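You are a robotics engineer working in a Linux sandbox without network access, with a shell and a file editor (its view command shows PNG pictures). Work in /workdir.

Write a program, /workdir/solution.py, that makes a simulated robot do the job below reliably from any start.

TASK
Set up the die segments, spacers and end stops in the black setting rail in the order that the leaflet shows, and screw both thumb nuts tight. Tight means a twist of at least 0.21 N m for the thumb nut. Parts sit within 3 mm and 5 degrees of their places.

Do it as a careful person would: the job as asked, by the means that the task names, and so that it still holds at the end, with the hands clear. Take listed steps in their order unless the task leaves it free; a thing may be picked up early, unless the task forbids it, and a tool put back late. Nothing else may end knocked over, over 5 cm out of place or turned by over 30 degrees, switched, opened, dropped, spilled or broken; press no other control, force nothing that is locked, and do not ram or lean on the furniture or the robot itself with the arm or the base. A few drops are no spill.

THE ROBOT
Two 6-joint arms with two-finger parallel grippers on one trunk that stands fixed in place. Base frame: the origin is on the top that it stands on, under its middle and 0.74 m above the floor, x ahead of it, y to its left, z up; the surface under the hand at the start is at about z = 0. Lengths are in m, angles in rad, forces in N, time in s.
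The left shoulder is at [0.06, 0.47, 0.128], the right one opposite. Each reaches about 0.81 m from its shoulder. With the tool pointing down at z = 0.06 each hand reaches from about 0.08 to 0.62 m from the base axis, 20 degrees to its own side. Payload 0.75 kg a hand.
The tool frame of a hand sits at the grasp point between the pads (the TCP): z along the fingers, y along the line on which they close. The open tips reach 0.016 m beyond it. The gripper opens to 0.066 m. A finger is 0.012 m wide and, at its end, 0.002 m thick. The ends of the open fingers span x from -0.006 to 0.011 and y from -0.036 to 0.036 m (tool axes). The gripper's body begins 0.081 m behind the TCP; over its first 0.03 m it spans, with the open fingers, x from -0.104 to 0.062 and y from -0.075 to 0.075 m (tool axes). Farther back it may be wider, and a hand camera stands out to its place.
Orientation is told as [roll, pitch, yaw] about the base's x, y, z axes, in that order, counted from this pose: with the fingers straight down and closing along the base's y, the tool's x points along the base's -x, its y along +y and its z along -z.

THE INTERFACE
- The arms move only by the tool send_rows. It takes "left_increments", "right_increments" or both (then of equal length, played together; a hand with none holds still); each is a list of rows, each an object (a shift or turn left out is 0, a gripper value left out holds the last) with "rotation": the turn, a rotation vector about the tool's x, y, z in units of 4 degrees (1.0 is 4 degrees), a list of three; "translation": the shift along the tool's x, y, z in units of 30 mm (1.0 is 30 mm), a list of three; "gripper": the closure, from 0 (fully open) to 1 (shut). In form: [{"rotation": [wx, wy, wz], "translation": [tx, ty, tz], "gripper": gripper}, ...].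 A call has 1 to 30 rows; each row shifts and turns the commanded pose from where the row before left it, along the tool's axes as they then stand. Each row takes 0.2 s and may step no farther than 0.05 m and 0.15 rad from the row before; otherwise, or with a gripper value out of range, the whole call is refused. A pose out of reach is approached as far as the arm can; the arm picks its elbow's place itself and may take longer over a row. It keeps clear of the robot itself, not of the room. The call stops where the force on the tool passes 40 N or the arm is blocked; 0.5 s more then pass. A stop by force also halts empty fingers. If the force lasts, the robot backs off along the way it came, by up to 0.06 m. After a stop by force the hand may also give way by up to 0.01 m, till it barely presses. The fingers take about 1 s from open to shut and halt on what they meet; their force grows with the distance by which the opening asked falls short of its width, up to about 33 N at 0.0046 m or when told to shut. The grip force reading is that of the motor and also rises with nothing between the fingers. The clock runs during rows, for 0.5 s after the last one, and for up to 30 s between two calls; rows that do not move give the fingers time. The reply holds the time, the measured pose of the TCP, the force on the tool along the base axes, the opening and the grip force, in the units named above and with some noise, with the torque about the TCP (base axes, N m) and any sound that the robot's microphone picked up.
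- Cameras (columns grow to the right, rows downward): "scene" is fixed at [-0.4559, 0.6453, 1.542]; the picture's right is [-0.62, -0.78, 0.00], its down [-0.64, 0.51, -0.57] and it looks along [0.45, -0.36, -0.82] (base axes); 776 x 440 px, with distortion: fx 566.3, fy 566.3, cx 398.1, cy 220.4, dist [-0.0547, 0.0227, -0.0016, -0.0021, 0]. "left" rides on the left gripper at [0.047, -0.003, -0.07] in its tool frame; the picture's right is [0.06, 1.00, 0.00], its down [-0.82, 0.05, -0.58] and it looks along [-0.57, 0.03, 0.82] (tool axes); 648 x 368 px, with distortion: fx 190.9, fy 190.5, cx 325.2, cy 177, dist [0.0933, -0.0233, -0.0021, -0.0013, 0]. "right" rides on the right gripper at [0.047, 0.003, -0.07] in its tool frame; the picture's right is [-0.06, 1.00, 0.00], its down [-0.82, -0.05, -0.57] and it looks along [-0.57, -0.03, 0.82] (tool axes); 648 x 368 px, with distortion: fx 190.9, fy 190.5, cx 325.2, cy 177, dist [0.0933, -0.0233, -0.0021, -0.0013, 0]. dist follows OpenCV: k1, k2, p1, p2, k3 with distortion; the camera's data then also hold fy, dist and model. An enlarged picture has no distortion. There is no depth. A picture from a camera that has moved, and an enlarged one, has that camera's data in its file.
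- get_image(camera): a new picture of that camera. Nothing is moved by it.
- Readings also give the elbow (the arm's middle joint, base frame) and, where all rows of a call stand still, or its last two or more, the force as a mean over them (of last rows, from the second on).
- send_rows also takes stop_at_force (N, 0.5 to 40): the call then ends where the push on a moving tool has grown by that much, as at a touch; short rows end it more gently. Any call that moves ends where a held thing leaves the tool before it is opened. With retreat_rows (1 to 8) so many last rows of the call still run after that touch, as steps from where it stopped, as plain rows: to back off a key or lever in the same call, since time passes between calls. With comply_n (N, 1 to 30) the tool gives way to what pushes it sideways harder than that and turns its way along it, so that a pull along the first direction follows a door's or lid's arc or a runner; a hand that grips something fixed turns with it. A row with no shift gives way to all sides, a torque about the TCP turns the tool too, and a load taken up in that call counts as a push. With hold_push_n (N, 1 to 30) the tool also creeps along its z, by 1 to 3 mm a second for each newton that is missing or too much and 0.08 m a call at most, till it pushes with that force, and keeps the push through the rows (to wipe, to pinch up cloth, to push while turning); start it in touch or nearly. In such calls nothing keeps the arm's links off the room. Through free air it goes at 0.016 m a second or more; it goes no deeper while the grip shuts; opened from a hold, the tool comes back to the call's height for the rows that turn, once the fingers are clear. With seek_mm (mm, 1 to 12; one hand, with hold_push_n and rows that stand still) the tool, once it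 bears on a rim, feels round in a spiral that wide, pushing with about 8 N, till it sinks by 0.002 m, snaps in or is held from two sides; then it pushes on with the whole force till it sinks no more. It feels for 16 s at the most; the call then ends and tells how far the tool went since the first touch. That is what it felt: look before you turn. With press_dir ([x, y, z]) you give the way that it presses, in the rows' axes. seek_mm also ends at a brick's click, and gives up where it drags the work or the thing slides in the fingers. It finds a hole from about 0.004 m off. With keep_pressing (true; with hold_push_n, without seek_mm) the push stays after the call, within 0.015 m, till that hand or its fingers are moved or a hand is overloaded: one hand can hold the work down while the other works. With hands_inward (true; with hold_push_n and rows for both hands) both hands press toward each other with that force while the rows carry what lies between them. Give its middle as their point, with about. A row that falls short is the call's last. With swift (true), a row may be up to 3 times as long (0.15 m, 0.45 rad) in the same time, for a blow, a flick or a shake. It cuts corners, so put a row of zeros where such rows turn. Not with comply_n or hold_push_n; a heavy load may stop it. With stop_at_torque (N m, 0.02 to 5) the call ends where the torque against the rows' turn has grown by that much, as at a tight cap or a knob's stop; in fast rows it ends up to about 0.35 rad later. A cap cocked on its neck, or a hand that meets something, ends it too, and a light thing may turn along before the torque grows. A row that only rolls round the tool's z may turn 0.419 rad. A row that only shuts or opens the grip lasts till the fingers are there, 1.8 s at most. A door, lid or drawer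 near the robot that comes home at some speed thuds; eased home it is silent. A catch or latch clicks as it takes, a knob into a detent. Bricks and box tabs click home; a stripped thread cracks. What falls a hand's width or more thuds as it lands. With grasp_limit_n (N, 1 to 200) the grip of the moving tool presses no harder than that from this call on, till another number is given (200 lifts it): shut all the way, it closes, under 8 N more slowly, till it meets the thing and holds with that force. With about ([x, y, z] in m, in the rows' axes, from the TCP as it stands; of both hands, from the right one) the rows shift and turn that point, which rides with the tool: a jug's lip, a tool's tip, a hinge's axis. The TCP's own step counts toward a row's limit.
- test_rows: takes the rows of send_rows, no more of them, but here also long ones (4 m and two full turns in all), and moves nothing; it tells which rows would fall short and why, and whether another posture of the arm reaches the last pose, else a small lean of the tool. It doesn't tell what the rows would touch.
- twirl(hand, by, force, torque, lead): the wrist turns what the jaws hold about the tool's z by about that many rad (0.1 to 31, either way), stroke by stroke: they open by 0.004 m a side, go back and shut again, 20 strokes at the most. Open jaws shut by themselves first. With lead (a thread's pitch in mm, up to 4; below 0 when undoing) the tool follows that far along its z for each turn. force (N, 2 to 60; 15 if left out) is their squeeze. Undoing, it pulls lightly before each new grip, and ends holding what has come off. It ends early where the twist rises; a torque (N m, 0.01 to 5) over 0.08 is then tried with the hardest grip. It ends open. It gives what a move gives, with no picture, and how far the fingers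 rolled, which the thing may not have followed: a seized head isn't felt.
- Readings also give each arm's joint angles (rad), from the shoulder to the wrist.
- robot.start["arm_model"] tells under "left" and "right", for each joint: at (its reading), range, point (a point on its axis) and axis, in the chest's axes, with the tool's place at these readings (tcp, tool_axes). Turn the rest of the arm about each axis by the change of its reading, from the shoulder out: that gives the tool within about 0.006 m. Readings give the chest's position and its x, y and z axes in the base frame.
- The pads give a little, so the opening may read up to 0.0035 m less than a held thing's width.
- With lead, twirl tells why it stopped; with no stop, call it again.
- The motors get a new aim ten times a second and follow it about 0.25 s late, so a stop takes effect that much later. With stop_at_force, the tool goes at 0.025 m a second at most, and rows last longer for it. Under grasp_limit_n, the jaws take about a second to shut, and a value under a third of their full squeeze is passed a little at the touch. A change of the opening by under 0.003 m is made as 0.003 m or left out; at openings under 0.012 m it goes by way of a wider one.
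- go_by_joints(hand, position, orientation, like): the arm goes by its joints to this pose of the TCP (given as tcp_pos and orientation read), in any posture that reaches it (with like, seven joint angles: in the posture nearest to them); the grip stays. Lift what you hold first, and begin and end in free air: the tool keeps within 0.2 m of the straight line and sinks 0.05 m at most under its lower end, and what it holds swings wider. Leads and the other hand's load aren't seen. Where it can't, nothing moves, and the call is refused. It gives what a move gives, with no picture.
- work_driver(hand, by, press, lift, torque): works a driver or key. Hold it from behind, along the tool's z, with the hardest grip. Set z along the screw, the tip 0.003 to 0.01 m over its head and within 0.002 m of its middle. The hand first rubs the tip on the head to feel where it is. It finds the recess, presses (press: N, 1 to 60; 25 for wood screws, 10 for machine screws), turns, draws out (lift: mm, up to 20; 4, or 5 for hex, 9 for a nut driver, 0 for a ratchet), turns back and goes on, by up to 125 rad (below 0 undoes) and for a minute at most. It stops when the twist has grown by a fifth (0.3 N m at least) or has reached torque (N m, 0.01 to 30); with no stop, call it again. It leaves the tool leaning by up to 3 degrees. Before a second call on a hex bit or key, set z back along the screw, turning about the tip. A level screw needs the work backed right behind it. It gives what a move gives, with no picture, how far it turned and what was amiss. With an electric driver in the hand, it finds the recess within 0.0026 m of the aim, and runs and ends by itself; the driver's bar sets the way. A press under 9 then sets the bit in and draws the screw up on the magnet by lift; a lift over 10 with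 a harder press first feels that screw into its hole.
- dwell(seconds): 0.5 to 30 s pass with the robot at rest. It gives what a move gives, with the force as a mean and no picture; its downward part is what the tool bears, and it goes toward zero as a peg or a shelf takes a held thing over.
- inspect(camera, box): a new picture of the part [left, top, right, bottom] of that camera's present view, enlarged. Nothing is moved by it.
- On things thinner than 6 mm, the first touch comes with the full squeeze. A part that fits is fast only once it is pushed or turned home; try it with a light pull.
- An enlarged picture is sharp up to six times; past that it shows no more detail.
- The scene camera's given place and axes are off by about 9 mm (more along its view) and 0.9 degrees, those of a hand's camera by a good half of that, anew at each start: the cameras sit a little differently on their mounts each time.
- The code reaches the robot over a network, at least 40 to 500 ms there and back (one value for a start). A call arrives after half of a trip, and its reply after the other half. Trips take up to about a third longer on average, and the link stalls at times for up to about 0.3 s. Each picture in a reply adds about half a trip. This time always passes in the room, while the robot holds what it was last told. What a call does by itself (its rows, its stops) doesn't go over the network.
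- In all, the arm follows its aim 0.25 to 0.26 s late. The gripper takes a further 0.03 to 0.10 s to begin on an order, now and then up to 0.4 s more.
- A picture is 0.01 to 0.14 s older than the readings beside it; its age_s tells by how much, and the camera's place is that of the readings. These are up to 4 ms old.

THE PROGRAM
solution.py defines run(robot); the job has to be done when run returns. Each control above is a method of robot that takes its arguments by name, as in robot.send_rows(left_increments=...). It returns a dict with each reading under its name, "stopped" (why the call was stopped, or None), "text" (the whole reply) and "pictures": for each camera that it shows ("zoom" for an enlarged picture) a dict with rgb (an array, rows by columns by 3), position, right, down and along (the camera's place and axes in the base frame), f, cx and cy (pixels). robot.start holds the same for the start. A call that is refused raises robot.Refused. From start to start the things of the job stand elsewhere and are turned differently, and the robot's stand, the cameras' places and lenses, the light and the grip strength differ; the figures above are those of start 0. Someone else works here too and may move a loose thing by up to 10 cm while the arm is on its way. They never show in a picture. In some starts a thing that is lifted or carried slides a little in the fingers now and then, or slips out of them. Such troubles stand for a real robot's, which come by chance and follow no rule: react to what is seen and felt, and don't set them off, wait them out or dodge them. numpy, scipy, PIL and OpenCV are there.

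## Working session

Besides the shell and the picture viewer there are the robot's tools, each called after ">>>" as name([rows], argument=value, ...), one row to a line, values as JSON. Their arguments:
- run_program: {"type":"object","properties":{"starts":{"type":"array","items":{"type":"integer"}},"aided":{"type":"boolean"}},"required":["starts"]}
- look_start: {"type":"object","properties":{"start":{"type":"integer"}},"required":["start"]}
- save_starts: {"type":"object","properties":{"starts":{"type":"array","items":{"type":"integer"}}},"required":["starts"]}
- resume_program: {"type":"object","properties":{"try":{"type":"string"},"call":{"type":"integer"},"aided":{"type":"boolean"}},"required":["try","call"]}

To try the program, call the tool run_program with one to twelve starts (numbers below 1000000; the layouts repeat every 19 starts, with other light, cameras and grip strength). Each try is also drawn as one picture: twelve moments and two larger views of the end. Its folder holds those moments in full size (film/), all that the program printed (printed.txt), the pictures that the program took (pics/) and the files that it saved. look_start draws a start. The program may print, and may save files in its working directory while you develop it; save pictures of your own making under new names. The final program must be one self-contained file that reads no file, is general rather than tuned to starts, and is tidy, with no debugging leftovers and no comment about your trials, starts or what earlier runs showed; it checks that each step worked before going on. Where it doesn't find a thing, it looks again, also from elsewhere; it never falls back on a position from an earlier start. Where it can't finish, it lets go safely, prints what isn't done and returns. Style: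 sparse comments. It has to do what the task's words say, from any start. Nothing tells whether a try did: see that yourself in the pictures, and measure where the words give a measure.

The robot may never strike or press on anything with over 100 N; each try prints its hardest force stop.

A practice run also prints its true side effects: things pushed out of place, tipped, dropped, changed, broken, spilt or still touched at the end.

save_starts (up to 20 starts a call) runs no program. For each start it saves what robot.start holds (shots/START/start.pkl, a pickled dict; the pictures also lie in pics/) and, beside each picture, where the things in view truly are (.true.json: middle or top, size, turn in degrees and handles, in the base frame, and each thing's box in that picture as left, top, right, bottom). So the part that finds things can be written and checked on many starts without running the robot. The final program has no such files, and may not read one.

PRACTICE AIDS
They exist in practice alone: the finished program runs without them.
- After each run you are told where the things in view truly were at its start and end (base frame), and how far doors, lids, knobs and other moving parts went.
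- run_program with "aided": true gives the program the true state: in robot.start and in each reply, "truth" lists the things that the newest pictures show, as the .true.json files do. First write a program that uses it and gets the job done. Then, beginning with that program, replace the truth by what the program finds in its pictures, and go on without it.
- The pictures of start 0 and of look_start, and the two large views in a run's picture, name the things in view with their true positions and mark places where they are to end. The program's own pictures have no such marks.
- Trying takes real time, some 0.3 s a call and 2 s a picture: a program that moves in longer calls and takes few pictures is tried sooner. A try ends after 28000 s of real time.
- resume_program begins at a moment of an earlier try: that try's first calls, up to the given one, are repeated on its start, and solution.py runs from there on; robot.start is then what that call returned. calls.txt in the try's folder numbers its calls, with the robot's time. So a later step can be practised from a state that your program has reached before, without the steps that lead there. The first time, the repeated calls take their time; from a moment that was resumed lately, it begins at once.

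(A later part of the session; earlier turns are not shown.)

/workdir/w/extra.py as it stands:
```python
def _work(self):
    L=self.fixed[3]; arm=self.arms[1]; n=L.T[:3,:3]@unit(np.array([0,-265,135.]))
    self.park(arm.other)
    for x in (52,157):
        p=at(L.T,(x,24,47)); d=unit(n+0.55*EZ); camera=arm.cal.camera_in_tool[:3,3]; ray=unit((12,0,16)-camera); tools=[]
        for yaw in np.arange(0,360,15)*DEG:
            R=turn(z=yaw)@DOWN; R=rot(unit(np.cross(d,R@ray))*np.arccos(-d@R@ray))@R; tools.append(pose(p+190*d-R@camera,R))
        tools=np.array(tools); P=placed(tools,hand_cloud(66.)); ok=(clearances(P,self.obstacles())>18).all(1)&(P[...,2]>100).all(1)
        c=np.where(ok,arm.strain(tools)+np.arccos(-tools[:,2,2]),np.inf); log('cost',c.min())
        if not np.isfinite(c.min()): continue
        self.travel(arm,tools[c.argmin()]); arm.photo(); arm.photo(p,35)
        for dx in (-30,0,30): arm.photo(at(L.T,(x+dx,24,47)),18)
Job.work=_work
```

View /workdir/w/g.png

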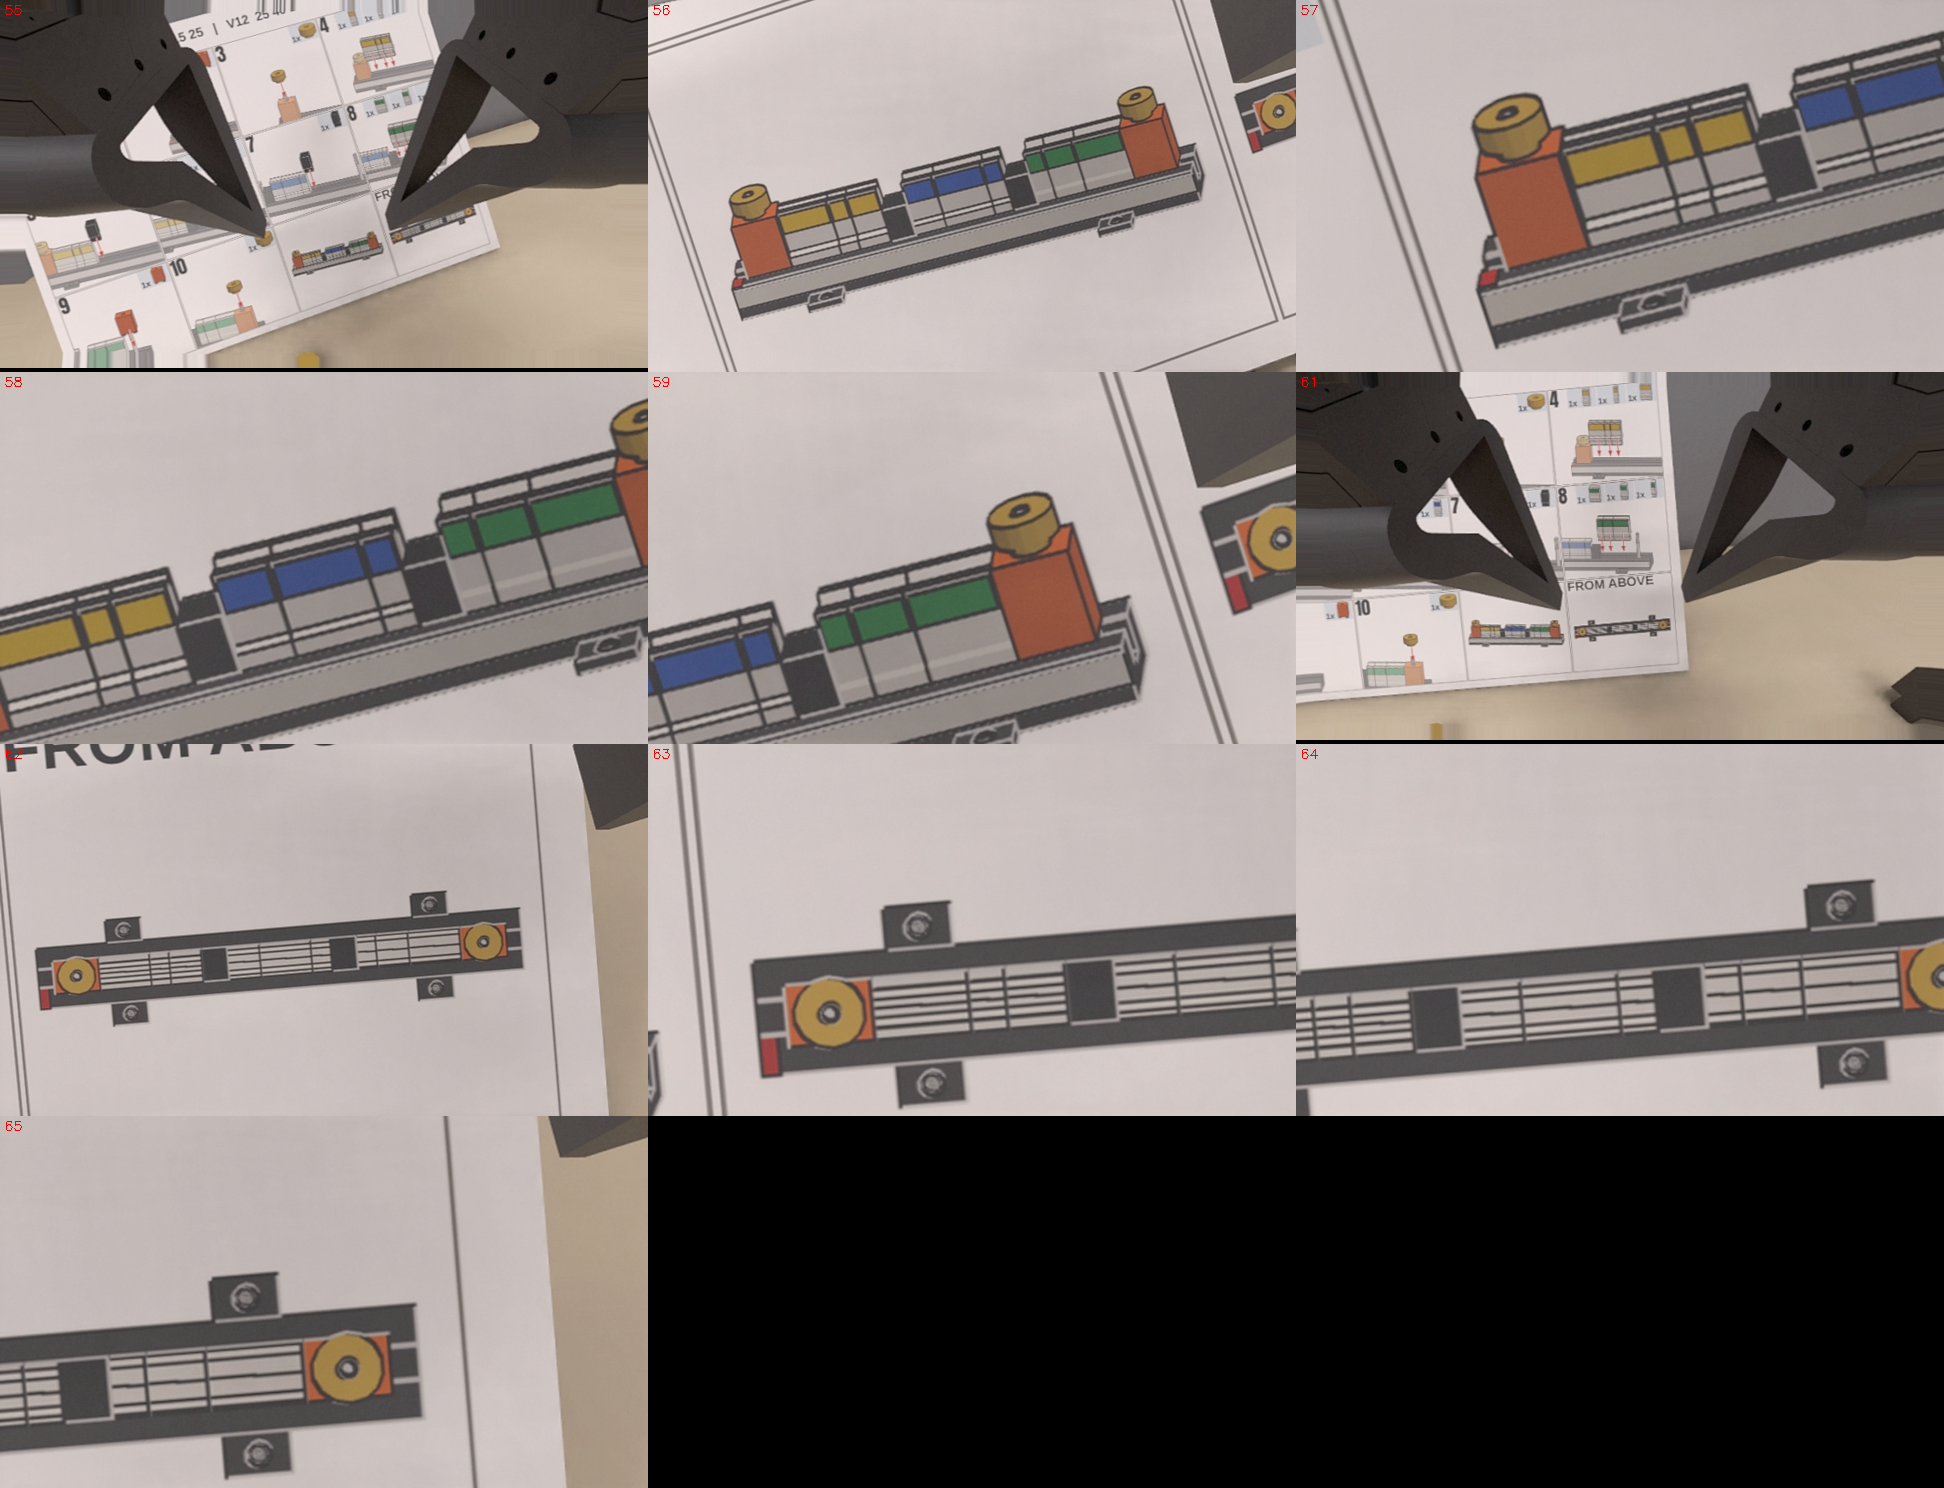

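```bash
cd /workdir && rm -f w/extra.py && wc -l w/src/*.py && sed -n 1,200p w/src/j_job.py
```

```text
   93 w/src/a_geom.py
  234 w/src/b_shapes.py
  206 w/src/c_vision.py
  232 w/src/d_find.py
  351 w/src/e_arm.py
   67 w/src/g_cal.py
  224 w/src/h_plan.py
  175 w/src/i_bench.py
  437 w/src/j_job.py
 2019 total


# ---------------------------------------------------------------- the job

LEAFLET_ORDER = (("yellow", (40, 15, 25)), ("blue", (25, 40, 15)), ("green", (15, 25, 40)))
SLOT_LEAD, THREAD_LENGTH, STROKE = 5.0, 8.0, 5.4
TWIST_AIMED, TWIST_NEEDED = 0.38, 0.29


class Place:
    def __init__(self, shape, x, z, play):
        self.shape, self.T, self.play = shape, pose((x, 0, z)), play
        self.tight = shape is not NUT

    def error(self, part):
        """The part's offset from this place, and its angle to it."""
        flips = [pose(R=turn(z=yaw)) for yaw in (0, np.pi)]
        angle = np.arccos(min(part.T[2, 2], 1)) if self.shape is NUT else norm(rotvec(part.T @ flips)).min()
        return part.middle - at(self.T, self.shape.middle), angle

    def holds(self, part, play=None):
        offset, angle = self.error(part)
        return part.shape is self.shape and (np.abs(offset) < (play or self.play, 2.5, 2.5)).all() and angle < 4.5 * DEG


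def lay_out(order):
    """The places in the rail, in the order in which the leaflet fills them."""
    row = []
    for colour, lengths in order:
        row += [SPACER] * bool(row) + [DIES[colour, length] for length in lengths]
    places, x = [], 18 - STUD_X
    for shape, gaps in zip(row, np.linspace(0.6, 1.8, len(row))):
        length = np.ptp(shape.bounds[:, 0])
        places.append(Place(shape, x + gaps + length / 2, 13, min(3 - gaps, 2)))
        x += length
    left, right = ([Place(STOP, x, 20, 2.5), Place(NUT, x, 74, 2.5)] for x in (-STUD_X, STUD_X))
    return left + places + right


def holds(arm):
    return abs(arm.opening + 1 - grip_width(arm.held.shape, inv(arm.held.T))) < 3.5


def upended(stop, view):
    """Whether an end stop's dark feet show on the face that is taken for its top."""
    spots = at(stop.T, lattice([-14, -12, 12, 14], [-3, 0, 3], [STOP.bounds[1, 2]]))
    spots = spots[view.sees(spots, [stop])]
    return look_up(paints(view.rgb, view.table)["dark"], view.project(spots)).sum() > max(0.6 * len(spots), 6)


def round_nut(arm, nut, roll):
    """The tool pose that puts the wrist's axis on a nut's."""
    q = arm.cal.joints(pose(nut.T[:3, 3] + 20.5 * EZ, DOWN) @ inv(arm.cal.flange(arm.q)) @ arm.tool)
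    return arm.cal.tool(np.r_[q[:5], roll])


def twist_firmly(arm):
    """Turns on in small steps with the full grip; gives the twist that was held over two steps."""
    arm.shut()
    twists, reached = [0.0], 0.0
    while len(twists) < 8 and reached < TWIST_AIMED and twists[-1] > reached - 0.12 and arm.opening > 25:
        arm.roll(0.035)
        twists.append(arm.twist if arm.opening > 25 else 0.0)
        reached = max(reached, np.mean(twists[-2:]))
    log('  twists', *twists[1:], 'opening', arm.opening)  #D
    return reached


class Job(Bench):
    def __init__(self, robot):
        self.places = lay_out(LEAFLET_ORDER)
        super().__init__(robot, Counter(place.shape for place in self.places))
        self.tried, self.scene = [], np.zeros(3)

    def refit(self, part, views, slack=(3, 3, 0.7, 0.01, 0.01, 0.1)):
        """Measures a part afresh; tells whether it is still about where it was."""
        fit = Fit(part.shape, part.T, views, self.known(part), slack, (4, 2, 1, 0.6))
        log_fit('refit', fit, part, views, self.known(part))  #D
        if fit.support > (0.4 if part.shape.colour == "dark" else 0.56) and fit.count > 40:
            part.T = fit.T
            return True
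        return False

    def lose(self, part):
        self.parts.remove(part)
        self.scene = part.middle
        raise Failed(f"the {part.shape.name} is not where it was")

    def measure_held(self, arm):
        """Finds how the part sits in the fingers."""
        shape = arm.held.shape
        if not holds(arm):
            raise Failed(f"the {shape.name} is not properly in the fingers")
        guess = Body(shape, arm.tool @ arm.held.T)
        view = arm.photo(guess.middle, 0.85 * shape.radius + 5)
        tool = arm.cal.tool(view.q)
        guess, pad, fits = Body(shape, tool @ arm.held.T), at(tool, PAD_DEPTH * EZ), []
        for slid, tilt in itertools.product((0, 13), (0, 0.7, -0.7, 1.4, -1.4)):
            steps = lattice(spread(-6, 6, 1.5), [0], spread(-7.5, 9, 1.5), [0], tilt + spread(-0.36, 0.36, 0.04), [0])
            moves = backed_off(tool, -slid) @ [nudge(np.eye(4), step, PAD_DEPTH * EZ) for step in steps] @ inv(tool)
            fits += [Fit(shape, T, [view], (), (3, 0.5, 3, 0.02, 0.1, 0.02), (2, 1.2, 0.7, 0.4), pad, tool[:3, :3])
                     for T in [guess.T] + best_poses(guess, moves, [view], 3.0, 3)]
            fit = max(fits, key=lambda fit: fit.support + 0.03 * (fit is fits[0]))
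            if fit.support > 0.55:
                break
        log_fit('held', fit, guess, [view], (), tool)  #D
        if fit.support < 0.44:
            raise Failed(f"the {shape.name} is not seen in the fingers")
        if shape is STOP and upended(fit, view):
            log('  UPENDED')  #D
            fit.T = fit.T @ pose((STOP.bounds[1, 2] + FOOT_HEIGHT) * EZ, turn(x=np.pi))
        arm.held = Body(shape, inv(tool) @ fit.T)

    def opening_for(self, part, grip):
        """The opening that leaves the fingers most room on both sides."""
        width, obstacles = grip_width(part.shape, grip), self.obstacles(part)
        return width + max((24, 18, 14, 10, 7, 5), key=lambda extra: min(
            clearances(at(part.T @ grip, hand_cloud(width + extra)), obstacles).min(), 0.7 * extra))

    def take_hold(self, arm, part, grip, seat):
        self.scene = part.middle
        self.tried.append(part.T @ grip)
        self.travel(arm, above(arm, backed_off(part.T @ grip, 32)))
        for gone in self.vanished([arm.photo()]):
            self.scene = gone.middle
            raise Failed(f"the {gone.shape.name} was moved")
        arm.open(self.opening_for(part, grip))
        arm.glide(backed_off(part.T @ grip, 32), pace=20)
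        if not self.refit(part, [arm.photo(part.middle, part.shape.radius + 4)]):
            self.lose(part)
        tool = part.T @ grip
        arm.settle(backed_off(tool, 28), 16 * EZ, 1.5, 4)
        arm.glide(tool, pace=8)
        miss = arm.settle(tool, PAD_DEPTH * EZ, 1.0, 1.5, 6)
        if norm(miss) > 4:
            raise Failed(f"the fingers did not get round the {part.shape.name}")
        arm.shut()
        log('  gripped', arm.opening, grip_width(part.shape, seat))  #D
        self.parts.remove(part)
        arm.held = Body(part.shape, inv(seat))
        if not holds(arm):
            arm.open(self.opening_for(part, grip))
            arm.held = None
            raise Failed(f"the fingers missed the {part.shape.name}")
        arm.friction.forget(0.006)

    def release(self, arm):
        """Opens the fingers where the part stands; gives the part."""
        part = Body(arm.held.shape, arm.tool @ arm.held.T)
        arm.open(self.opening_for(part, inv(arm.held.T)))
        arm.held = None
        arm.friction.forget(0.006)
        self.parts.append(part)
        return part

    def step_back(self, arm, part):
        """Draws the hand off a part and checks how it stands."""
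        arm.glide(backed_off(arm.tool, 32))
        if not self.refit(part, [arm.photo(part.middle, part.shape.radius + 4)], (3, 3, 1, 0.03, 0.03, 0.1)):
            self.lose(part)

    def carry(self, arm, route):
        """Takes the held part to just over its destination, planning anew if it slides in the fingers."""
        self.rise(arm)
        self.measure_held(arm)
        for _ in range(3):
            T, home = route.destination(arm)
            log('  to', T[:3, 3], T[:3, 2], home)  #D
            gate = pose(SLOT_LEAD * (home and arm.held.shape not in (STOP, NUT)) * EX) @ T
            gate[2, 3] = {STOP: STUD_TOP + 10, NUT: STUD_TOP + 14}.get(arm.held.shape, 86) if home else T[2, 3] + 16
            self.scene, seat = T[:3, 3], arm.held.T
            self.travel(arm, above(arm, gate @ inv(seat)))
            arm.glide(gate @ inv(seat), pace=16)
            self.measure_held(arm)
            if norm(apart(inv(arm.held.T), inv(seat)) / (3, 3, 3, 0.09, 0.09, 0.09)) < 1:
                break
        self.steer(arm, gate, 1.5 if home else 3, 4)
        return T, home

    def steer(self, arm, T, across, height, tries=8, free=True):
        return arm.settle(T @ inv(arm.held.T), arm.held.T[:3, 3], across, height, tries, free)

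    def set_down(self, arm, T):
        self.steer(arm, pose(4 * EZ) @ T, 3, 1.5)
        for depth in (1.5, 3, 4.5):
            arm.glide(pose(-depth * EZ) @ T @ inv(arm.held.T), pace=3, free=False)
            if (arm.tool @ arm.held.T - T)[2, 3] < 0.3:
                break
        log('  set down', apart(arm.tool @ arm.held.T, T) / [1, 1, 1, DEG, DEG, DEG])  #D
        part = self.release(arm)
        part.T = pose((part.middle - at(T, part.shape.middle)) * (1, 1, 0)) @ T
        self.step_back(arm, part)

    def enter(self, arm, mouth):
        """Dips the held part into an opening, sliding it lightly over the rim; tells whether it went in."""
        self.steer(arm, pose(3 * EZ) @ mouth, 0.6 if arm.held.shape in (STOP, NUT) else 1.1, 1.8)
        aim = np.array([0, 0, -2.0])
        for probe in [(0, 0, 0)] * 4 + circle(1.0, 0, 6):
            arm.glide(pose(aim) @ mouth @ inv(arm.held.T), pace=2, free=False)
            offset = (arm.tool @ arm.held.T - mouth)[:3, 3]
```

```bash
cd /workdir && cat w/r16.py && cat w/mk.sh && cat w/fin.py
```

```text
import glob,re,sys,numpy as np
np.set_printoptions(suppress=True,linewidth=170,precision=1)
A=[];P=[];D=[]
for f in sorted(sum((glob.glob(f'/workdir/runs/{p}*/log.txt') for p in sys.argv[1:]),[])):
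    L=open(f).read().split('\n'); a=[l for l in L if 'AUDIT' in l]
    p=[float(re.search(r'\[\s*(\S+)',l)[1]) for l in L[:L.index(a[0])] if 'PLACED' in l] if a else []
    if a:
        A.append(np.array(re.search(r'\[(.*)\]',a[0])[1].split(),float))
        if len(A[-1])!=15: A.pop(); continue
        if len(p)==15: P.append(p); D.append(A[-1]-p)
A,P,D=map(np.array,(A,P,D)); print(len(A),len(P))
for n,X in (('audit',A),('placed',P),('shift',D)):
    print(n,'mean',X.mean(0)); print('   sd ',X.std(0)); print('   min',X.min(0)); print('   max',X.max(0))
#!/bin/bash
# usage: mk.sh [steps] [resume checkpoint]
cd /workdir; cat w/src/*.py w/dev.py > solution.py
echo "STEPS=${1:-60}" >> solution.py
if [ -n "$2" ]; then echo "RESUME='/workdir/$2'" >> solution.py; else echo "RESUME=None" >> solution.py; fi
[ -f w/extra.py ] && cat w/extra.py >> solution.py
python3 -c "import solution"
import glob,re
parts=[]
for f in sorted(glob.glob('/workdir/w/src/*.py')):
    s=''.join(l for l in open(f) if not l.rstrip().endswith('#D'))
    parts.append(s.strip('\n'))
s='\n\n\n'.join(parts)+'\n'
s=re.sub(r'\n{4,}','\n\n\n',s)
assert not re.search(r'\blog(_\w+)?\(|DEV|STEPS|checkpoint',s)
open('/workdir/solution.py','w').write(s); open('/workdir/w/final.py','w').write(s)
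compile(s,'solution.py','exec'); print(s.count('\n'),'lines, longest',max(map(len,s.split('\n'))))
```

```bash
cd /workdir && sed -n 200,437p w/src/j_job.py
```

```text
            offset = (arm.tool @ arm.held.T - mouth)[:3, 3]
            log('    dip', offset, aim, arm.force)  #D
            if offset[2] < -4 or norm(offset[:2]) > 4.5:
                return norm(offset[:2]) < 4.5
            aim = np.r_[np.clip(aim + 0.6 * (probe - offset), -3, 3)[:2], offset[2] - 4]
        return False

    def slide_home(self, arm, home):
        """Slides the held part along the slot to its place and lets go."""
        lead = 0.0
        for attempt in range(6):
            arm.glide(pose(lead * EX) @ home @ inv(arm.held.T), pace=4, free=False)
            miss = (home - arm.tool @ arm.held.T)[:3, 3]
            log('    settle', miss, lead)  #D
            if abs(miss[0]) < 0.7 and (miss[2] > -1.5 or attempt):
                break
            lead = np.clip(lead + 0.4 * miss[0], -3, 3)
        part = self.release(arm)
        part.T = pose(-miss[0] * EX) @ home
        self.step_back(arm, part)
        log('  PLACED', part.shape.name, part.middle - at(home, part.shape.middle))  #D

    def insert(self, arm, home):
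        """Lowers the held part into the rail's slot or over a stud."""
        shape = arm.held.shape
        on_stud = shape in (STOP, NUT)
        mouth = pose((STUD_TOP - home[2, 3] - FOOT_HEIGHT * (shape is STOP)) * EZ if on_stud else (SLOT_LEAD, 0, 15)) @ home
        for _ in range(4):
            arm.glide(pose(6 * EZ) @ mouth @ inv(arm.held.T))
            if self.enter(arm, mouth):
                break
            arm.glide(pose(12 * EZ) @ mouth @ inv(arm.held.T))
            self.measure_held(arm)
        else:
            raise Failed(f"the {shape.name} does not go in")
        if not on_stud:
            arm.glide(pose((3, 0, 1)) @ home @ inv(arm.held.T), pace=6, free=False)
            return self.slide_home(arm, home)
        rest = pose(THREAD_LENGTH * (shape is NUT) * EZ) @ home
        miss = self.steer(arm, pose(-EZ) @ rest, 3, 2.5, 4, False)
        if norm(miss[:2]) > 6 or (mouth - arm.tool @ arm.held.T)[2, 3] < 6:
            raise Failed(f"the {shape.name} is not on its stud")
        part = self.release(arm)
        part.T = rest
        self.step_back(arm, part)
        log('  PLACED', shape.name, part.T[:3, 3] - rest[:3, 3])  #D

    def nut_height(self, arm, nut):
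        view = arm.photo(nut.middle, 24)
        T = best_poses(nut, np.array([pose(z * EZ) for z in spread(-6, 6, 0.5)]), [view], 3.0)[0]
        fit = Fit(NUT, T, [view], (), (1, 1, 3, 0.02, 0.02, 0.01), (2, 1, 0.5))
        log_fit('nut', fit, nut, [view], ())  #D
        if fit.support < 0.45:
            self.lose(nut)
        return fit.T[2, 3]

    def surround(self, arm, nut, roll, across):
        """Centres the open fingers on a nut that is on its stud, and measures its height."""
        arm.open(44)
        arm.roll(roll - arm.q[5])
        axis = (inv(arm.tool) @ arm.cal.flange(arm.q))[:3, 3]
        if norm(arm.settle(round_nut(arm, nut, roll), axis, across, 1.6)) > 4:
            raise Failed("the fingers did not get round the thumb nut")
        nut.T = pose((*nut.T[:2, 3], self.nut_height(arm, nut)))

    def tighten(self, place, nut):
        """Runs a nut down its stud with a light grip, then twists it tight with a firm one."""
        self.scene, nut.T = nut.middle, pose((place.T[0, 3], 0, nut.T[2, 3]))
        arm = self.nearest_arm(nut)
        self.travel(arm, above(arm, round_nut(arm, nut, -STROKE / 2)))
        for _ in range(16):
            self.surround(arm, nut, -STROKE / 2, 1.3)
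            left = nut.T[2, 3] - place.T[2, 3]
            squeeze, pace = (14, 0.4) if left > 2.2 else (22, 0.19)
            arm.shut(squeeze)
            stopped = arm.roll(STROKE, pace, stop_at_torque=0.15)
            log('  stroke', left, stopped, arm.q[5], arm.twist, arm.opening)  #D
            twists = [0.0]
            while left < (2.5 if stopped else 0.5) and len(twists) < 6 and max(twists) < TWIST_AIMED:
                self.surround(arm, nut, arm.q[5] - np.pi * (arm.q[5] > 1), 0.8)
                twists.append(twist_firmly(arm))
            if max(twists) > TWIST_NEEDED:
                place.tight = True
                arm.open(44)
                return self.step_back(arm, nut)
        raise Failed("the thumb nut does not come tight")

    def worth_trying(self, arm, opening, tool, *onward):
        attempts = sum(norm(apart(tool, old) / (8, 8, 8, 0.3, 0.3, 0.3)) < 1 for old in self.tried)
        return attempts < 2 and arm.allows([above(arm, tool), tool, *onward], opening)

    def move(self, part, place, pickings=Route.pickings, due=True):
        """Takes a part one step on, to its place or to a spot for regripping; tells whether it could be gripped."""
        route = Route(self.arms, part.shape, place.T, self.obstacles(part), due)
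        for arm, grip, seat in itertools.islice(pickings(route, part.T), 60):
            if self.worth_trying(arm, self.opening_for(part, grip), part.T @ grip):
                break
        else:
            return False
        log('  picking', *DEV['pick'])  #D
        self.take_hold(arm, part, grip, seat)
        if part.shape not in (STOP, NUT) and place.holds(part, 12) and abs(grip[1, 1]) > 0.9:
            arm.held.T = inv(arm.tool) @ part.T
            self.slide_home(arm, pose(-place.error(part)[0][0] * EX) @ part.T)
        else:
            T, home = self.carry(arm, route)
            (self.insert if home else self.set_down)(arm, T)
        return True

    def clear_round(self, part):
        """Sets aside the nearest of the later parts that crowd this one; tells whether there was one."""
        skin = at(part.T, part.shape.cloud)
        others = {other: later for later in self.unfinished() for other in self.loose_parts(later) if other is not part}
        gaps = {other: other.distance(skin).min() for other in others}
        return any(gaps[other] < 50 and self.move(other, others[other], due=False) for other in sorted(gaps, key=gaps.get))

    def drag_free(self, part):
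        """Drags a part that cannot be gripped towards free room."""
        arm, self.scene = self.nearest_arm(part), part.middle
        for tool, way in drags(arm, part, self.obstacles(part)):
            if self.worth_trying(arm, 8, tool, pose(way) @ tool):
                break
        else:
            raise Failed(f"the {part.shape.name} cannot be reached")
        log('  DRAG', arm.side, tool[:3, 3], tool[:3, 2], way)  #D
        self.tried.append(tool)
        self.travel(arm, above(arm, tool))
        arm.open(8)
        arm.glide(pose(12 * EZ) @ tool)
        arm.settle(pose(5 * EZ) @ tool, 16 * EZ, 1.5, 2)
        arm.wipe(way)
        self.parts.remove(part)
        self.look_again()

    def fill(self, place):
        part = min(self.loose_parts(place), key=lambda part: (norm(place.error(part)[0]) > 25, part.middle[0]))
        log('FILL', place.shape.name, place.T[:3, 3], 'from', part.middle, 'up', part.T[:3, 2])  #D
        offset, angle = place.error(part)
        if part.shape is NUT and norm(offset[:2]) < 3 and offset[2] < THREAD_LENGTH + 3 and angle < 0.3:
            self.tighten(place, part)
        elif not (self.move(part, place) or self.clear_round(part) or self.move(part, place, Route.cramped_pickings)):
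            self.drag_free(part)

    def empty_hands(self):
        """Puts down on the table whatever is still held after a mishap."""
        for arm in self.arms:
            arm.friction = Friction()
            if arm.held and arm.opening > 6:
                self.rise(arm)
                spot = min(free_spots(self.arms, self.obstacles()), key=lambda spot: abs(norm(spot - arm.base) - 380))
                tool = arm.tool
                tool = arm.eased(pose(spot + 60 * EZ, tool[:3, :3]))
                self.travel(arm, above(arm, tool))
                points = at(tool, np.r_[hand_cloud(FULL_OPENING), at(arm.held.T, arm.held.shape.cloud)])
                with suppress(Failed):
                    arm.glide(pose((2 - points[:, 2].min()) * EZ) @ tool, pace=5, free=False, stop_at_force=25)
            if arm.held:
                arm.held, self.scene = None, arm.tool[:3, 3]
                arm.open()
            elif arm.opening < 40:
                arm.open(arm.opening + 12)
            self.rise(arm)

    def look_again(self):
        self.search(self.look_round(np.r_[self.scene[:2], 30]))
        if self.missing():
            self.search(self.survey())

    def audit(self):
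        """Measures all that stands in the rail afresh."""
        views = [view for x in (-125, -42, 42, 125) for view in self.look_round(np.array([x, 0, 55.0]), 1)]
        for part in [part for part in self.parts if any(place.holds(part) for place in self.places)]:
            if not self.refit(part, views[1::2], (2, 1, 1, 0.03, 0.03, 0.03)):
                self.lose(part)
        log('  AUDIT', np.array([min((place.error(part)[0][0] for part in self.parts if part.shape is place.shape), key=abs) for place in self.places]))  #D

    def unfinished(self):
        return [place for place in self.places if not (place.tight and any(map(place.holds, self.parts)))]

    def loose_parts(self, place):
        return [part for part in self.parts if part.shape is place.shape
                and not any(other.holds(part, 12) for other in self.places if other is not place)]

    def work(self):
        """Fills the places in turn until an audit finds all in order, or no more headway is made."""
        troubled, fewest, patience = False, np.inf, 1
        while patience > 0:
            checkpoint(self)  #D
            if len(self.unfinished()) < fewest:
                fewest, patience, self.tried = len(self.unfinished()), 25, []
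            patience -= 1
            try:
                if troubled:
                    self.empty_hands()
                    self.look_again()
                    troubled = False
                elif not self.unfinished():
                    self.audit()
                    if not self.unfinished():
                        return
                elif self.loose_parts(self.unfinished()[0]):
                    self.fill(self.unfinished()[0])
                else:
                    self.search(self.survey())
                    patience -= 8
            except Failed as trouble:
                log('TROUBLE', trouble)  #D
                print(f"Looking again: {trouble}")
                troubled = True
        raise Failed("no more headway is made")

    def wind_up(self):
        self.empty_hands()
        for arm in self.arms:
            self.park(arm)


def succeeds(step, attempts):
    for _ in range(attempts):
        try:
            step()
            return True
        except Failed as trouble:
            log('TROUBLE', trouble)  #D
            print(f"Broken off: {trouble}")
    return False


def run(robot):
    cv2.setNumThreads(1)
    job = Job(robot)
    if succeeds(job.explore, 3):
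        succeeds(job.work, 1)
        succeeds(job.wind_up, 3)
    for place in job.unfinished():
        print(f"Not done: item {job.places.index(place) + 1} of {len(job.places)}, the {place.shape.name}")
    if not job.unfinished():
        print("All parts are in their places and both thumb nuts are tight.")
```

```bash
cd /workdir && cat w/src/a_geom.py w/src/b_shapes.py
```

```text
"""Sets up die segments, spacers and end stops in the setting rail and tightens the thumb nuts.

Each arm calibrates itself against the rail. The parts are found by fitting their shapes to the
hand cameras' pictures, and are regripped on the table where one grip cannot bring them home.
Lengths are in mm. The world frame is the rail's: x along it from left to right, y away from
the robot, z up from the table.
"""
import itertools
from collections import Counter
from contextlib import suppress
from functools import cached_property, lru_cache

import cv2
import numpy as np
from numpy.lib.stride_tricks import sliding_window_view
from scipy import ndimage, sparse
from scipy.optimize import least_squares
from scipy.spatial import ConvexHull
from scipy.spatial.transform import Rotation

EX, EY, EZ = np.eye(3)
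DEG = np.pi / 180


class Failed(Exception):
    """A step did not work out."""


# ---------------------------------------------------------------- geometry

def norm(v):
    return np.linalg.norm(v, axis=-1)


def unit(v):
    return v / (norm(v)[..., None] + 1e-12)


def rot(vector):
    return cv2.Rodrigues(np.array(vector, float))[0]


def rotvec(T):
    return Rotation.from_matrix(T[..., :3, :3]).as_rotvec()


def turn(x=0.0, y=0.0, z=0.0):
    return rot(z * EZ) @ rot(y * EY) @ rot(x * EX)


def pose(p=(0, 0, 0), R=np.eye(3)):
    T = np.eye(4)
    T[:3, :3], T[:3, 3] = R, p
    return T


def inv(T):
    return pose(-T[:3, 3] @ T[:3, :3], T[:3, :3].T)


def at(T, points):
    return np.asarray(points) @ T[:3, :3].T + T[:3, 3]


def nudge(T, step, pivot):
    """T shifted by step[:3] and turned by step[3:] about the pivot."""
    R = rot(step[3:])
    return pose(pivot + step[:3] + R @ (T[:3, 3] - pivot), R @ T[:3, :3])


def apart(A, B):
    return np.r_[A[:3, 3] - B[:3, 3], rotvec(A @ inv(B))]


def lattice(*axes):
    return np.stack(np.meshgrid(*axes, indexing="ij"), -1).reshape(-1, len(axes))


def spread(low, high, step):
    return np.linspace(low, high, max(2, int(round((high - low) / step)) + 1))


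def sphere(count):
    z = 1 - (2 * np.arange(count) + 1) / count
    angle = np.arange(count) * np.pi * (3 - np.sqrt(5))
    return np.c_[np.sqrt(1 - z * z)[:, None] * np.c_[np.cos(angle), np.sin(angle)], z]


def points_along(lines, counts):
    line = np.repeat(np.arange(len(lines)), counts)
    share = (np.arange(counts.sum()) - np.repeat(np.cumsum(counts) - counts, counts) + 0.5) / counts[line]
    ways = lines[line, 1] - lines[line, 0]
    return lines[line, 0] + share[:, None] * ways, unit(ways)
# ---------------------------------------------------------------- shapes

ASPECTS = sphere(250)


def mirrored(half):
    return half + [(-y, z) for y, z in half[::-1] if y]


def circle(radius, z, count=16, x=0.0, y=0.0):
    angles = (np.arange(count) + 0.5) * 2 * np.pi / count
    return [(x + radius * np.cos(a), y + radius * np.sin(a), z) for a in angles]


class Shape:
    """Convex solids for hiding and collisions, edges for fitting, and paint for telling apart."""

    def __init__(self, name, colour="dark"):
        self.name, self.colour = name, colour
        self.band, self.lean = None, 0.0
        self.marked = lambda points, normals: np.zeros(len(points), bool)
        self.solids, self.corners, self.edges, self.cylinders = [], [], [], []

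    def hull(self, points):
        points = np.array(points, float)
        self.solids.append(np.unique(ConvexHull(points).equations.round(5), axis=0))
        self.corners.append(points)
        return self

    def bar(self, profile, x0, x1):
        return self.hull([(x, y, z) for x in (x0, x1) for y, z in profile])

    def box(self, xs, ys, zs):
        return self.hull(lattice(xs, ys, zs))

    def loop(self, points):
        self.edges += zip(points, points[1:] + points[:1])

    def outline(self, profile, x0, x1):
        self.edges += [((x0, y, z), (x1, y, z)) for y, z in profile]
        for x in (x0, x1):
            self.loop([(x, y, z) for y, z in profile])

    @cached_property
    def bounds(self):
        corners = np.concatenate(self.corners)
        return np.array([corners.min(0), corners.max(0)])

    @cached_property
    def middle(self):
        return self.bounds.mean(0)

    @cached_property
    def radius(self):
        return norm(np.concatenate(self.corners) - self.middle).max()

    @cached_property
    def lines(self):
        return np.array(self.edges, float)

    @cached_property
    def skin(self):
        """Points on the surface, some 4 mm apart, and their normals."""
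        grid = lattice(*(spread(a + 1.5, b - 1.5, 4) for a, b in self.bounds.T))
        points, normals = [], []
        for planes in self.solids:
            for plane in planes:
                height = grid @ plane[:3] + plane[3]
                on = (grid - height[:, None] * plane[:3])[np.abs(height + 0.1) < 2]
                on = on[(on @ planes[:, :3].T + planes[:, 3]).max(1) < 0.01]
                on = on[self.distance(on + 0.3 * plane[:3]) > 0.1]
                points += list(on)
                normals += [plane[:3]] * len(on)
        return np.array(points), np.array(normals)

    @cached_property
    def cloud(self):
        return np.concatenate([self.skin[0][::3], self.lines[:, 0], self.lines.mean(1)])

    @cached_property
    def aspects(self):
        """Edge and surface points round the middle, and how much each shows from each aspect."""
        edges, ways = points_along(self.lines, np.rint(norm(self.lines[:, 1] - self.lines[:, 0]) / 4).astype(int))
        skin, normals = self.skin
        eyes = self.middle + 230 * ASPECTS
        shown = np.array([~self.hides(eye, edges) for eye in eyes])
        area = np.array([~self.hides(eye, skin) * np.maximum((unit(eye - skin) * normals).sum(1), 0) for eye in eyes])
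        return edges - self.middle, ways, skin - self.middle, self.marked(skin, normals), shown, 16 * area

    def lines_from(self, eye):
        flanks = []
        for x, y, z0, z1, radius in self.cylinders:
            towards = np.arctan2(eye[1] - y, eye[0] - x)
            half = np.arccos(radius / max(radius, np.hypot(eye[0] - x, eye[1] - y)))
            flanks += [[(x + radius * np.cos(a), y + radius * np.sin(a), z) for z in (z0, z1)]
                       for a in (towards - half, towards + half)]
        return np.concatenate([self.lines, flanks]) if flanks else self.lines

    def distance(self, points):
        return np.min([(planes[:, :3] @ points.T + planes[:, 3:]).max(0) for planes in self.solids], 0)

    def hides(self, eye, points, margin=-0.15):
        rays = points - eye
        share = np.clip(rays @ (self.middle - eye) / (rays * rays).sum(1), 0, 1)
        near = norm(eye + share[:, None] * rays - self.middle) < self.radius + 2 * abs(margin)
        hidden = np.zeros(len(points), bool)
        rays = rays[near].T
        for planes in self.solids if near.any() else ():
            slope = planes[:, :3] @ rays + 1e-9
            cut = (margin - planes[:, 3] - planes[:, :3] @ eye)[:, None] / slope
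            enter = np.where(slope < 0, cut, 0).max(0, initial=0)
            hidden[near] |= enter < np.where(slope > 0, cut, 1).min(0, initial=1)
        return hidden


class Body:
    def __init__(self, shape, T=np.eye(4), margin=-0.15):
        self.shape, self.T, self.margin = shape, T, margin

    @property
    def middle(self):
        return at(self.T, self.shape.middle)

    def hides(self, eye, points):
        back = inv(self.T)
        return self.shape.hides(at(back, eye), at(back, points), self.margin)

    def distance(self, points):
        return self.shape.distance(at(inv(self.T), points))


DIE_SIZES = {"yellow": (8, 4), "blue": (10, 6), "green": (12, 8)}  # half widths of the body and of the V
TANG = [(5.5, 0), (6.2, 0.7)]
STUD_X, STUD_TOP, FOOT_HEIGHT = 159.8, 92.0, 8.0


def make_die(colour, length):
    side, vee = DIE_SIZES[colour]
    side, end, root = side - 0.1, length / 2, 61 - 1.036 * vee
    die = Shape(f"{colour} {length} mm die segment")
    die.band, die.lean = colour, (12.9 - side) / 38
    die.marked = lambda points, normals: (np.abs(normals[:, 1]) > 0.99) & (np.abs(points[:, 2] - 49.6) < 8.4)
    shoulder = [(12.9, 15), (12.9, 22.8), (side, 26)]
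    die.outline(mirrored(TANG + [(6.2, 15)] + shoulder + [(side, 61), (vee, 61), (0, root)]), -end, end)
    die.bar(mirrored(TANG + [(6.2, 50)]), -end, end).bar(mirrored(shoulder), -end, end)
    for s in (1, -1):
        die.bar([(-s, 20), (s * side, 20), (s * side, 61), (s * vee, 61), (-s, root - 1.036)], -end, end)
        die.loop([(x * (end - 0.8), s * side, z) for x, z in ((-1, 41.2), (1, 41.2), (1, 58), (-1, 58))])
    return die


def make_spacer():
    spacer = Shape("spacer")
    spacer.outline(mirrored(TANG + [(6.2, 15), (12.9, 15), (12.9, 42.8)]), -10, 10)
    return spacer.bar(mirrored(TANG + [(6.2, 20)]), -10, 10).box((-10, 10), (-12.9, 12.9), (15, 42.8))


def make_stop():
    stop = Shape("end stop", "orange")
    stop.marked = lambda points, normals: points[:, 2] < FOOT_HEIGHT - 0.5
    block, foot = mirrored([(12.9, FOOT_HEIGHT), (12.9, 53.9)]), mirrored(TANG + [(6.2, FOOT_HEIGHT)])
    for profile, x0, x1 in ((block, -18, 18), (foot, -16.9, -9.1), (foot, 9.1, 16.9)):
        stop.bar(profile, x0, x1).outline(profile, x0, x1)
    for z in (FOOT_HEIGHT, 53.9):
        stop.loop(circle(4.8, z))
    return stop


def make_nut():
    nut = Shape("thumb nut", "yellow")
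    for radius, z, count in ((14.85, 18, 24), (14.85, 6, 24), (4.3, 18, 12), (9, 0, 16), (4.3, 0, 12)):
        nut.loop(circle(radius, z, count))
    nut.cylinders += [(0, 0, 6, 18, 14.85), (0, 0, 0, 6, 9)]
    return nut.hull(circle(14.85, 6) + circle(14.85, 18)).hull(circle(9, 0, 8) + circle(9, 7, 8))


def add_channel(shape, x0, x1, middle):
    wall = [(24, 0), (24, 27.9), (7.9, 27.9), (6.8, 26.8)]
    shape.outline([(middle + y, z) for y, z in mirrored(wall + [(6.8, 10)])], x0, x1)
    shape.box((x0, x1), (middle - 24, middle + 24), (0, 10))
    for s in (1, -1):
        shape.bar([(middle + s * y, z) for y, z in wall + [(6.8, 0)]], x0, x1)


def make_rail():
    rail = Shape("rail")
    add_channel(rail, -190, 190, 0)
    rail.edges += [((-190, -24, z), (190, -24, z)) for z in (8, 24.6)]
    rail.edges.append(((-182, -24, 28), (-182, -9, 28)))
    for x, s in itertools.product((-120, 120), (1, -1)):
        lug = [(s * 24, 0), (s * 41.8, 0), (s * 41.8, 5.8), (s * 24, 5.8)]
        rail.bar(lug, x - 13.7, x + 13.7).outline(lug, x - 13.7, x + 13.7)
    for x in (-STUD_X, STUD_X):
        rail.cylinders.append((x, 0, 30, STUD_TOP - 2, 3.95))
        rail.hull(circle(3.9, 0, 8, x) + circle(3.9, STUD_TOP - 1, 8, x))
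        rail.loop(circle(3.15, STUD_TOP, 12, x))
    return rail


def add_rack(shape, x0, x1):
    floor = mirrored([(18.5, 0), (18.5, 5.8)])
    shape.box((x0, x1), (-66.5, 66.5), (-20, 5.8)).outline(floor, x0, x1)
    for middle in (-42.5, 42.5):
        add_channel(shape, x0, x1, middle)
    return shape


@lru_cache(maxsize=None)
def make_fingers(opening):
    """The tool frame's origin lies between the fingers, 16 mm behind the middle of their tips."""
    fingers = Shape("fingers")
    tip = [(5, -0.15, 16), (-5, -0.15, 16), (5, 1.3, 16), (-5, 1.3, 16)]
    root = [(13, 4, -25), (-20, 4, -25), (13, 20, -25), (-20, 20, -25)]
    heel = [(20, 7.5, -60), (-30, 7.5, -60), (20, 34, -40), (-25, 34, -40)]
    for s in (1, -1):
        p = (np.array(tip + root + heel) + opening / 2 * EY) * (1, s, 1)
        fingers.hull(p[:8]).hull(p[4:])
        fingers.edges += [(p[0], p[1]), (p[1], p[5]), (p[2], p[6])]
    return fingers


DIES = {(colour, length): make_die(colour, length) for colour in DIE_SIZES for length in (15, 25, 40, 60)}
SPACER, STOP, NUT = make_spacer(), make_stop(), make_nut()
RAIL = Body(make_rail())
RACKS = [Body(add_rack(Shape("rack", "grey"), x, x + 250)) for x in (-470, 220)]
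FIXTURE = add_rack(add_rack(make_rail(), -470, -220), 220, 470)
PARTS = [*DIES.values(), SPACER, STOP, NUT]
LEAFLET = Shape("leaflet", "white").bar([(0, 0), (135, 265), (193, 0)], -210, 210)
POST = Shape("camera post").hull(circle(48, 0) + circle(48, 700))
PEDESTAL = Shape("arm base").hull(circle(117, 0, 8) + circle(117, 10, 8))
PEDESTAL.hull(circle(68, 0) + circle(68, 80)).hull(circle(55, 0) + circle(55, 160))
KEEP_OUT = Shape("room round an arm's base").hull(circle(108, 0, 24) + circle(108, 84, 24))
STRANGER = Shape("unknown thing").hull(circle(25, 0, 8) + circle(25, 60, 8))
TABLE = np.array([[-600, -420], [600, 380]])
```

```bash
cd /workdir && python3 w/r16.py 01[89] 02 03; ls runs | tail -30; ls runs/035_start20 | head -20
```

```text
23 11
audit mean [-0.   0.1 -0.4 -0.4 -0.8 -0.6 -0.3 -0.5 -0.8 -0.5 -0.2 -0.3  0.  -0.1  0.1]
   sd  [0.6 0.4 0.5 0.5 0.5 0.6 0.6 0.6 0.5 0.6 0.6 0.6 0.5 0.6 0.2]
   min [-0.9 -1.5 -1.3 -1.5 -1.6 -1.4 -1.3 -1.4 -1.7 -1.4 -1.4 -1.7 -0.6 -0.8 -0.2]
   max [1.1 0.6 0.8 0.8 0.5 0.9 0.8 1.1 0.5 0.5 0.8 0.8 1.  1.  0.4]
placed mean [-0.3 -0.5 -0.1  0.2 -0.3  0.1  0.2 -0.  -0.1  0.2  0.6  0.  -0.1 -0.1  0.4]
   sd  [0.3 0.5 0.8 0.7 0.5 0.8 0.5 0.8 0.7 0.8 0.4 0.5 0.5 0.7 0.2]
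   min [-1.  -1.6 -1.1 -0.8 -1.3 -1.  -0.8 -1.1 -1.  -1.1 -0.2 -0.7 -0.8 -1.1  0. ]
   max [0.2 0.1 1.2 1.4 0.5 1.8 1.1 1.1 1.4 1.5 1.1 1.1 0.8 1.  0.6]
shift mean [ 0.2  0.5 -0.4 -0.6 -0.5 -0.7 -0.4 -0.5 -0.6 -0.6 -0.5 -0.   0.2 -0.1 -0.2]
   sd  [0.3 0.2 0.8 0.8 0.8 0.7 0.7 0.7 0.6 0.7 0.4 0.4 0.5 0.2 0.2]
   min [-0.2  0.1 -2.2 -2.4 -1.7 -2.1 -2.  -1.6 -1.8 -2.3 -1.1 -0.8 -0.4 -0.5 -0.4]
   max [0.7 0.8 0.6 0.2 0.4 0.2 0.7 0.3 0.  0.5 0.2 0.5 1.4 0.3 0.1]
023_start41
023_start42
023_start44
023_start54
023_start92
024_start200
024_start201
024_start202
025_start201
026_start201
027_start201
028_start201
029_start20
029_start21
029_start22
029_start24
029_start25
029_start26
030_start35
031_start35
032_start35
033_start54
034_start92
035_start20
035_start21
035_start25
035_start27
035_start28
035_start30
036_start21
c0053.pk
c0064.pk
c0083.pk
c0106.pk
c0129.pk
c0141.pk
c0152.pk
c0175.pk
c0201.pk
c0254.pk
c0270.pk
c0280.pk
c0295.pk
c0315.pk
c0335.pk
c0355.pk
c0374.pk
c0384.pk
c0394.pk
c0405.pk
```

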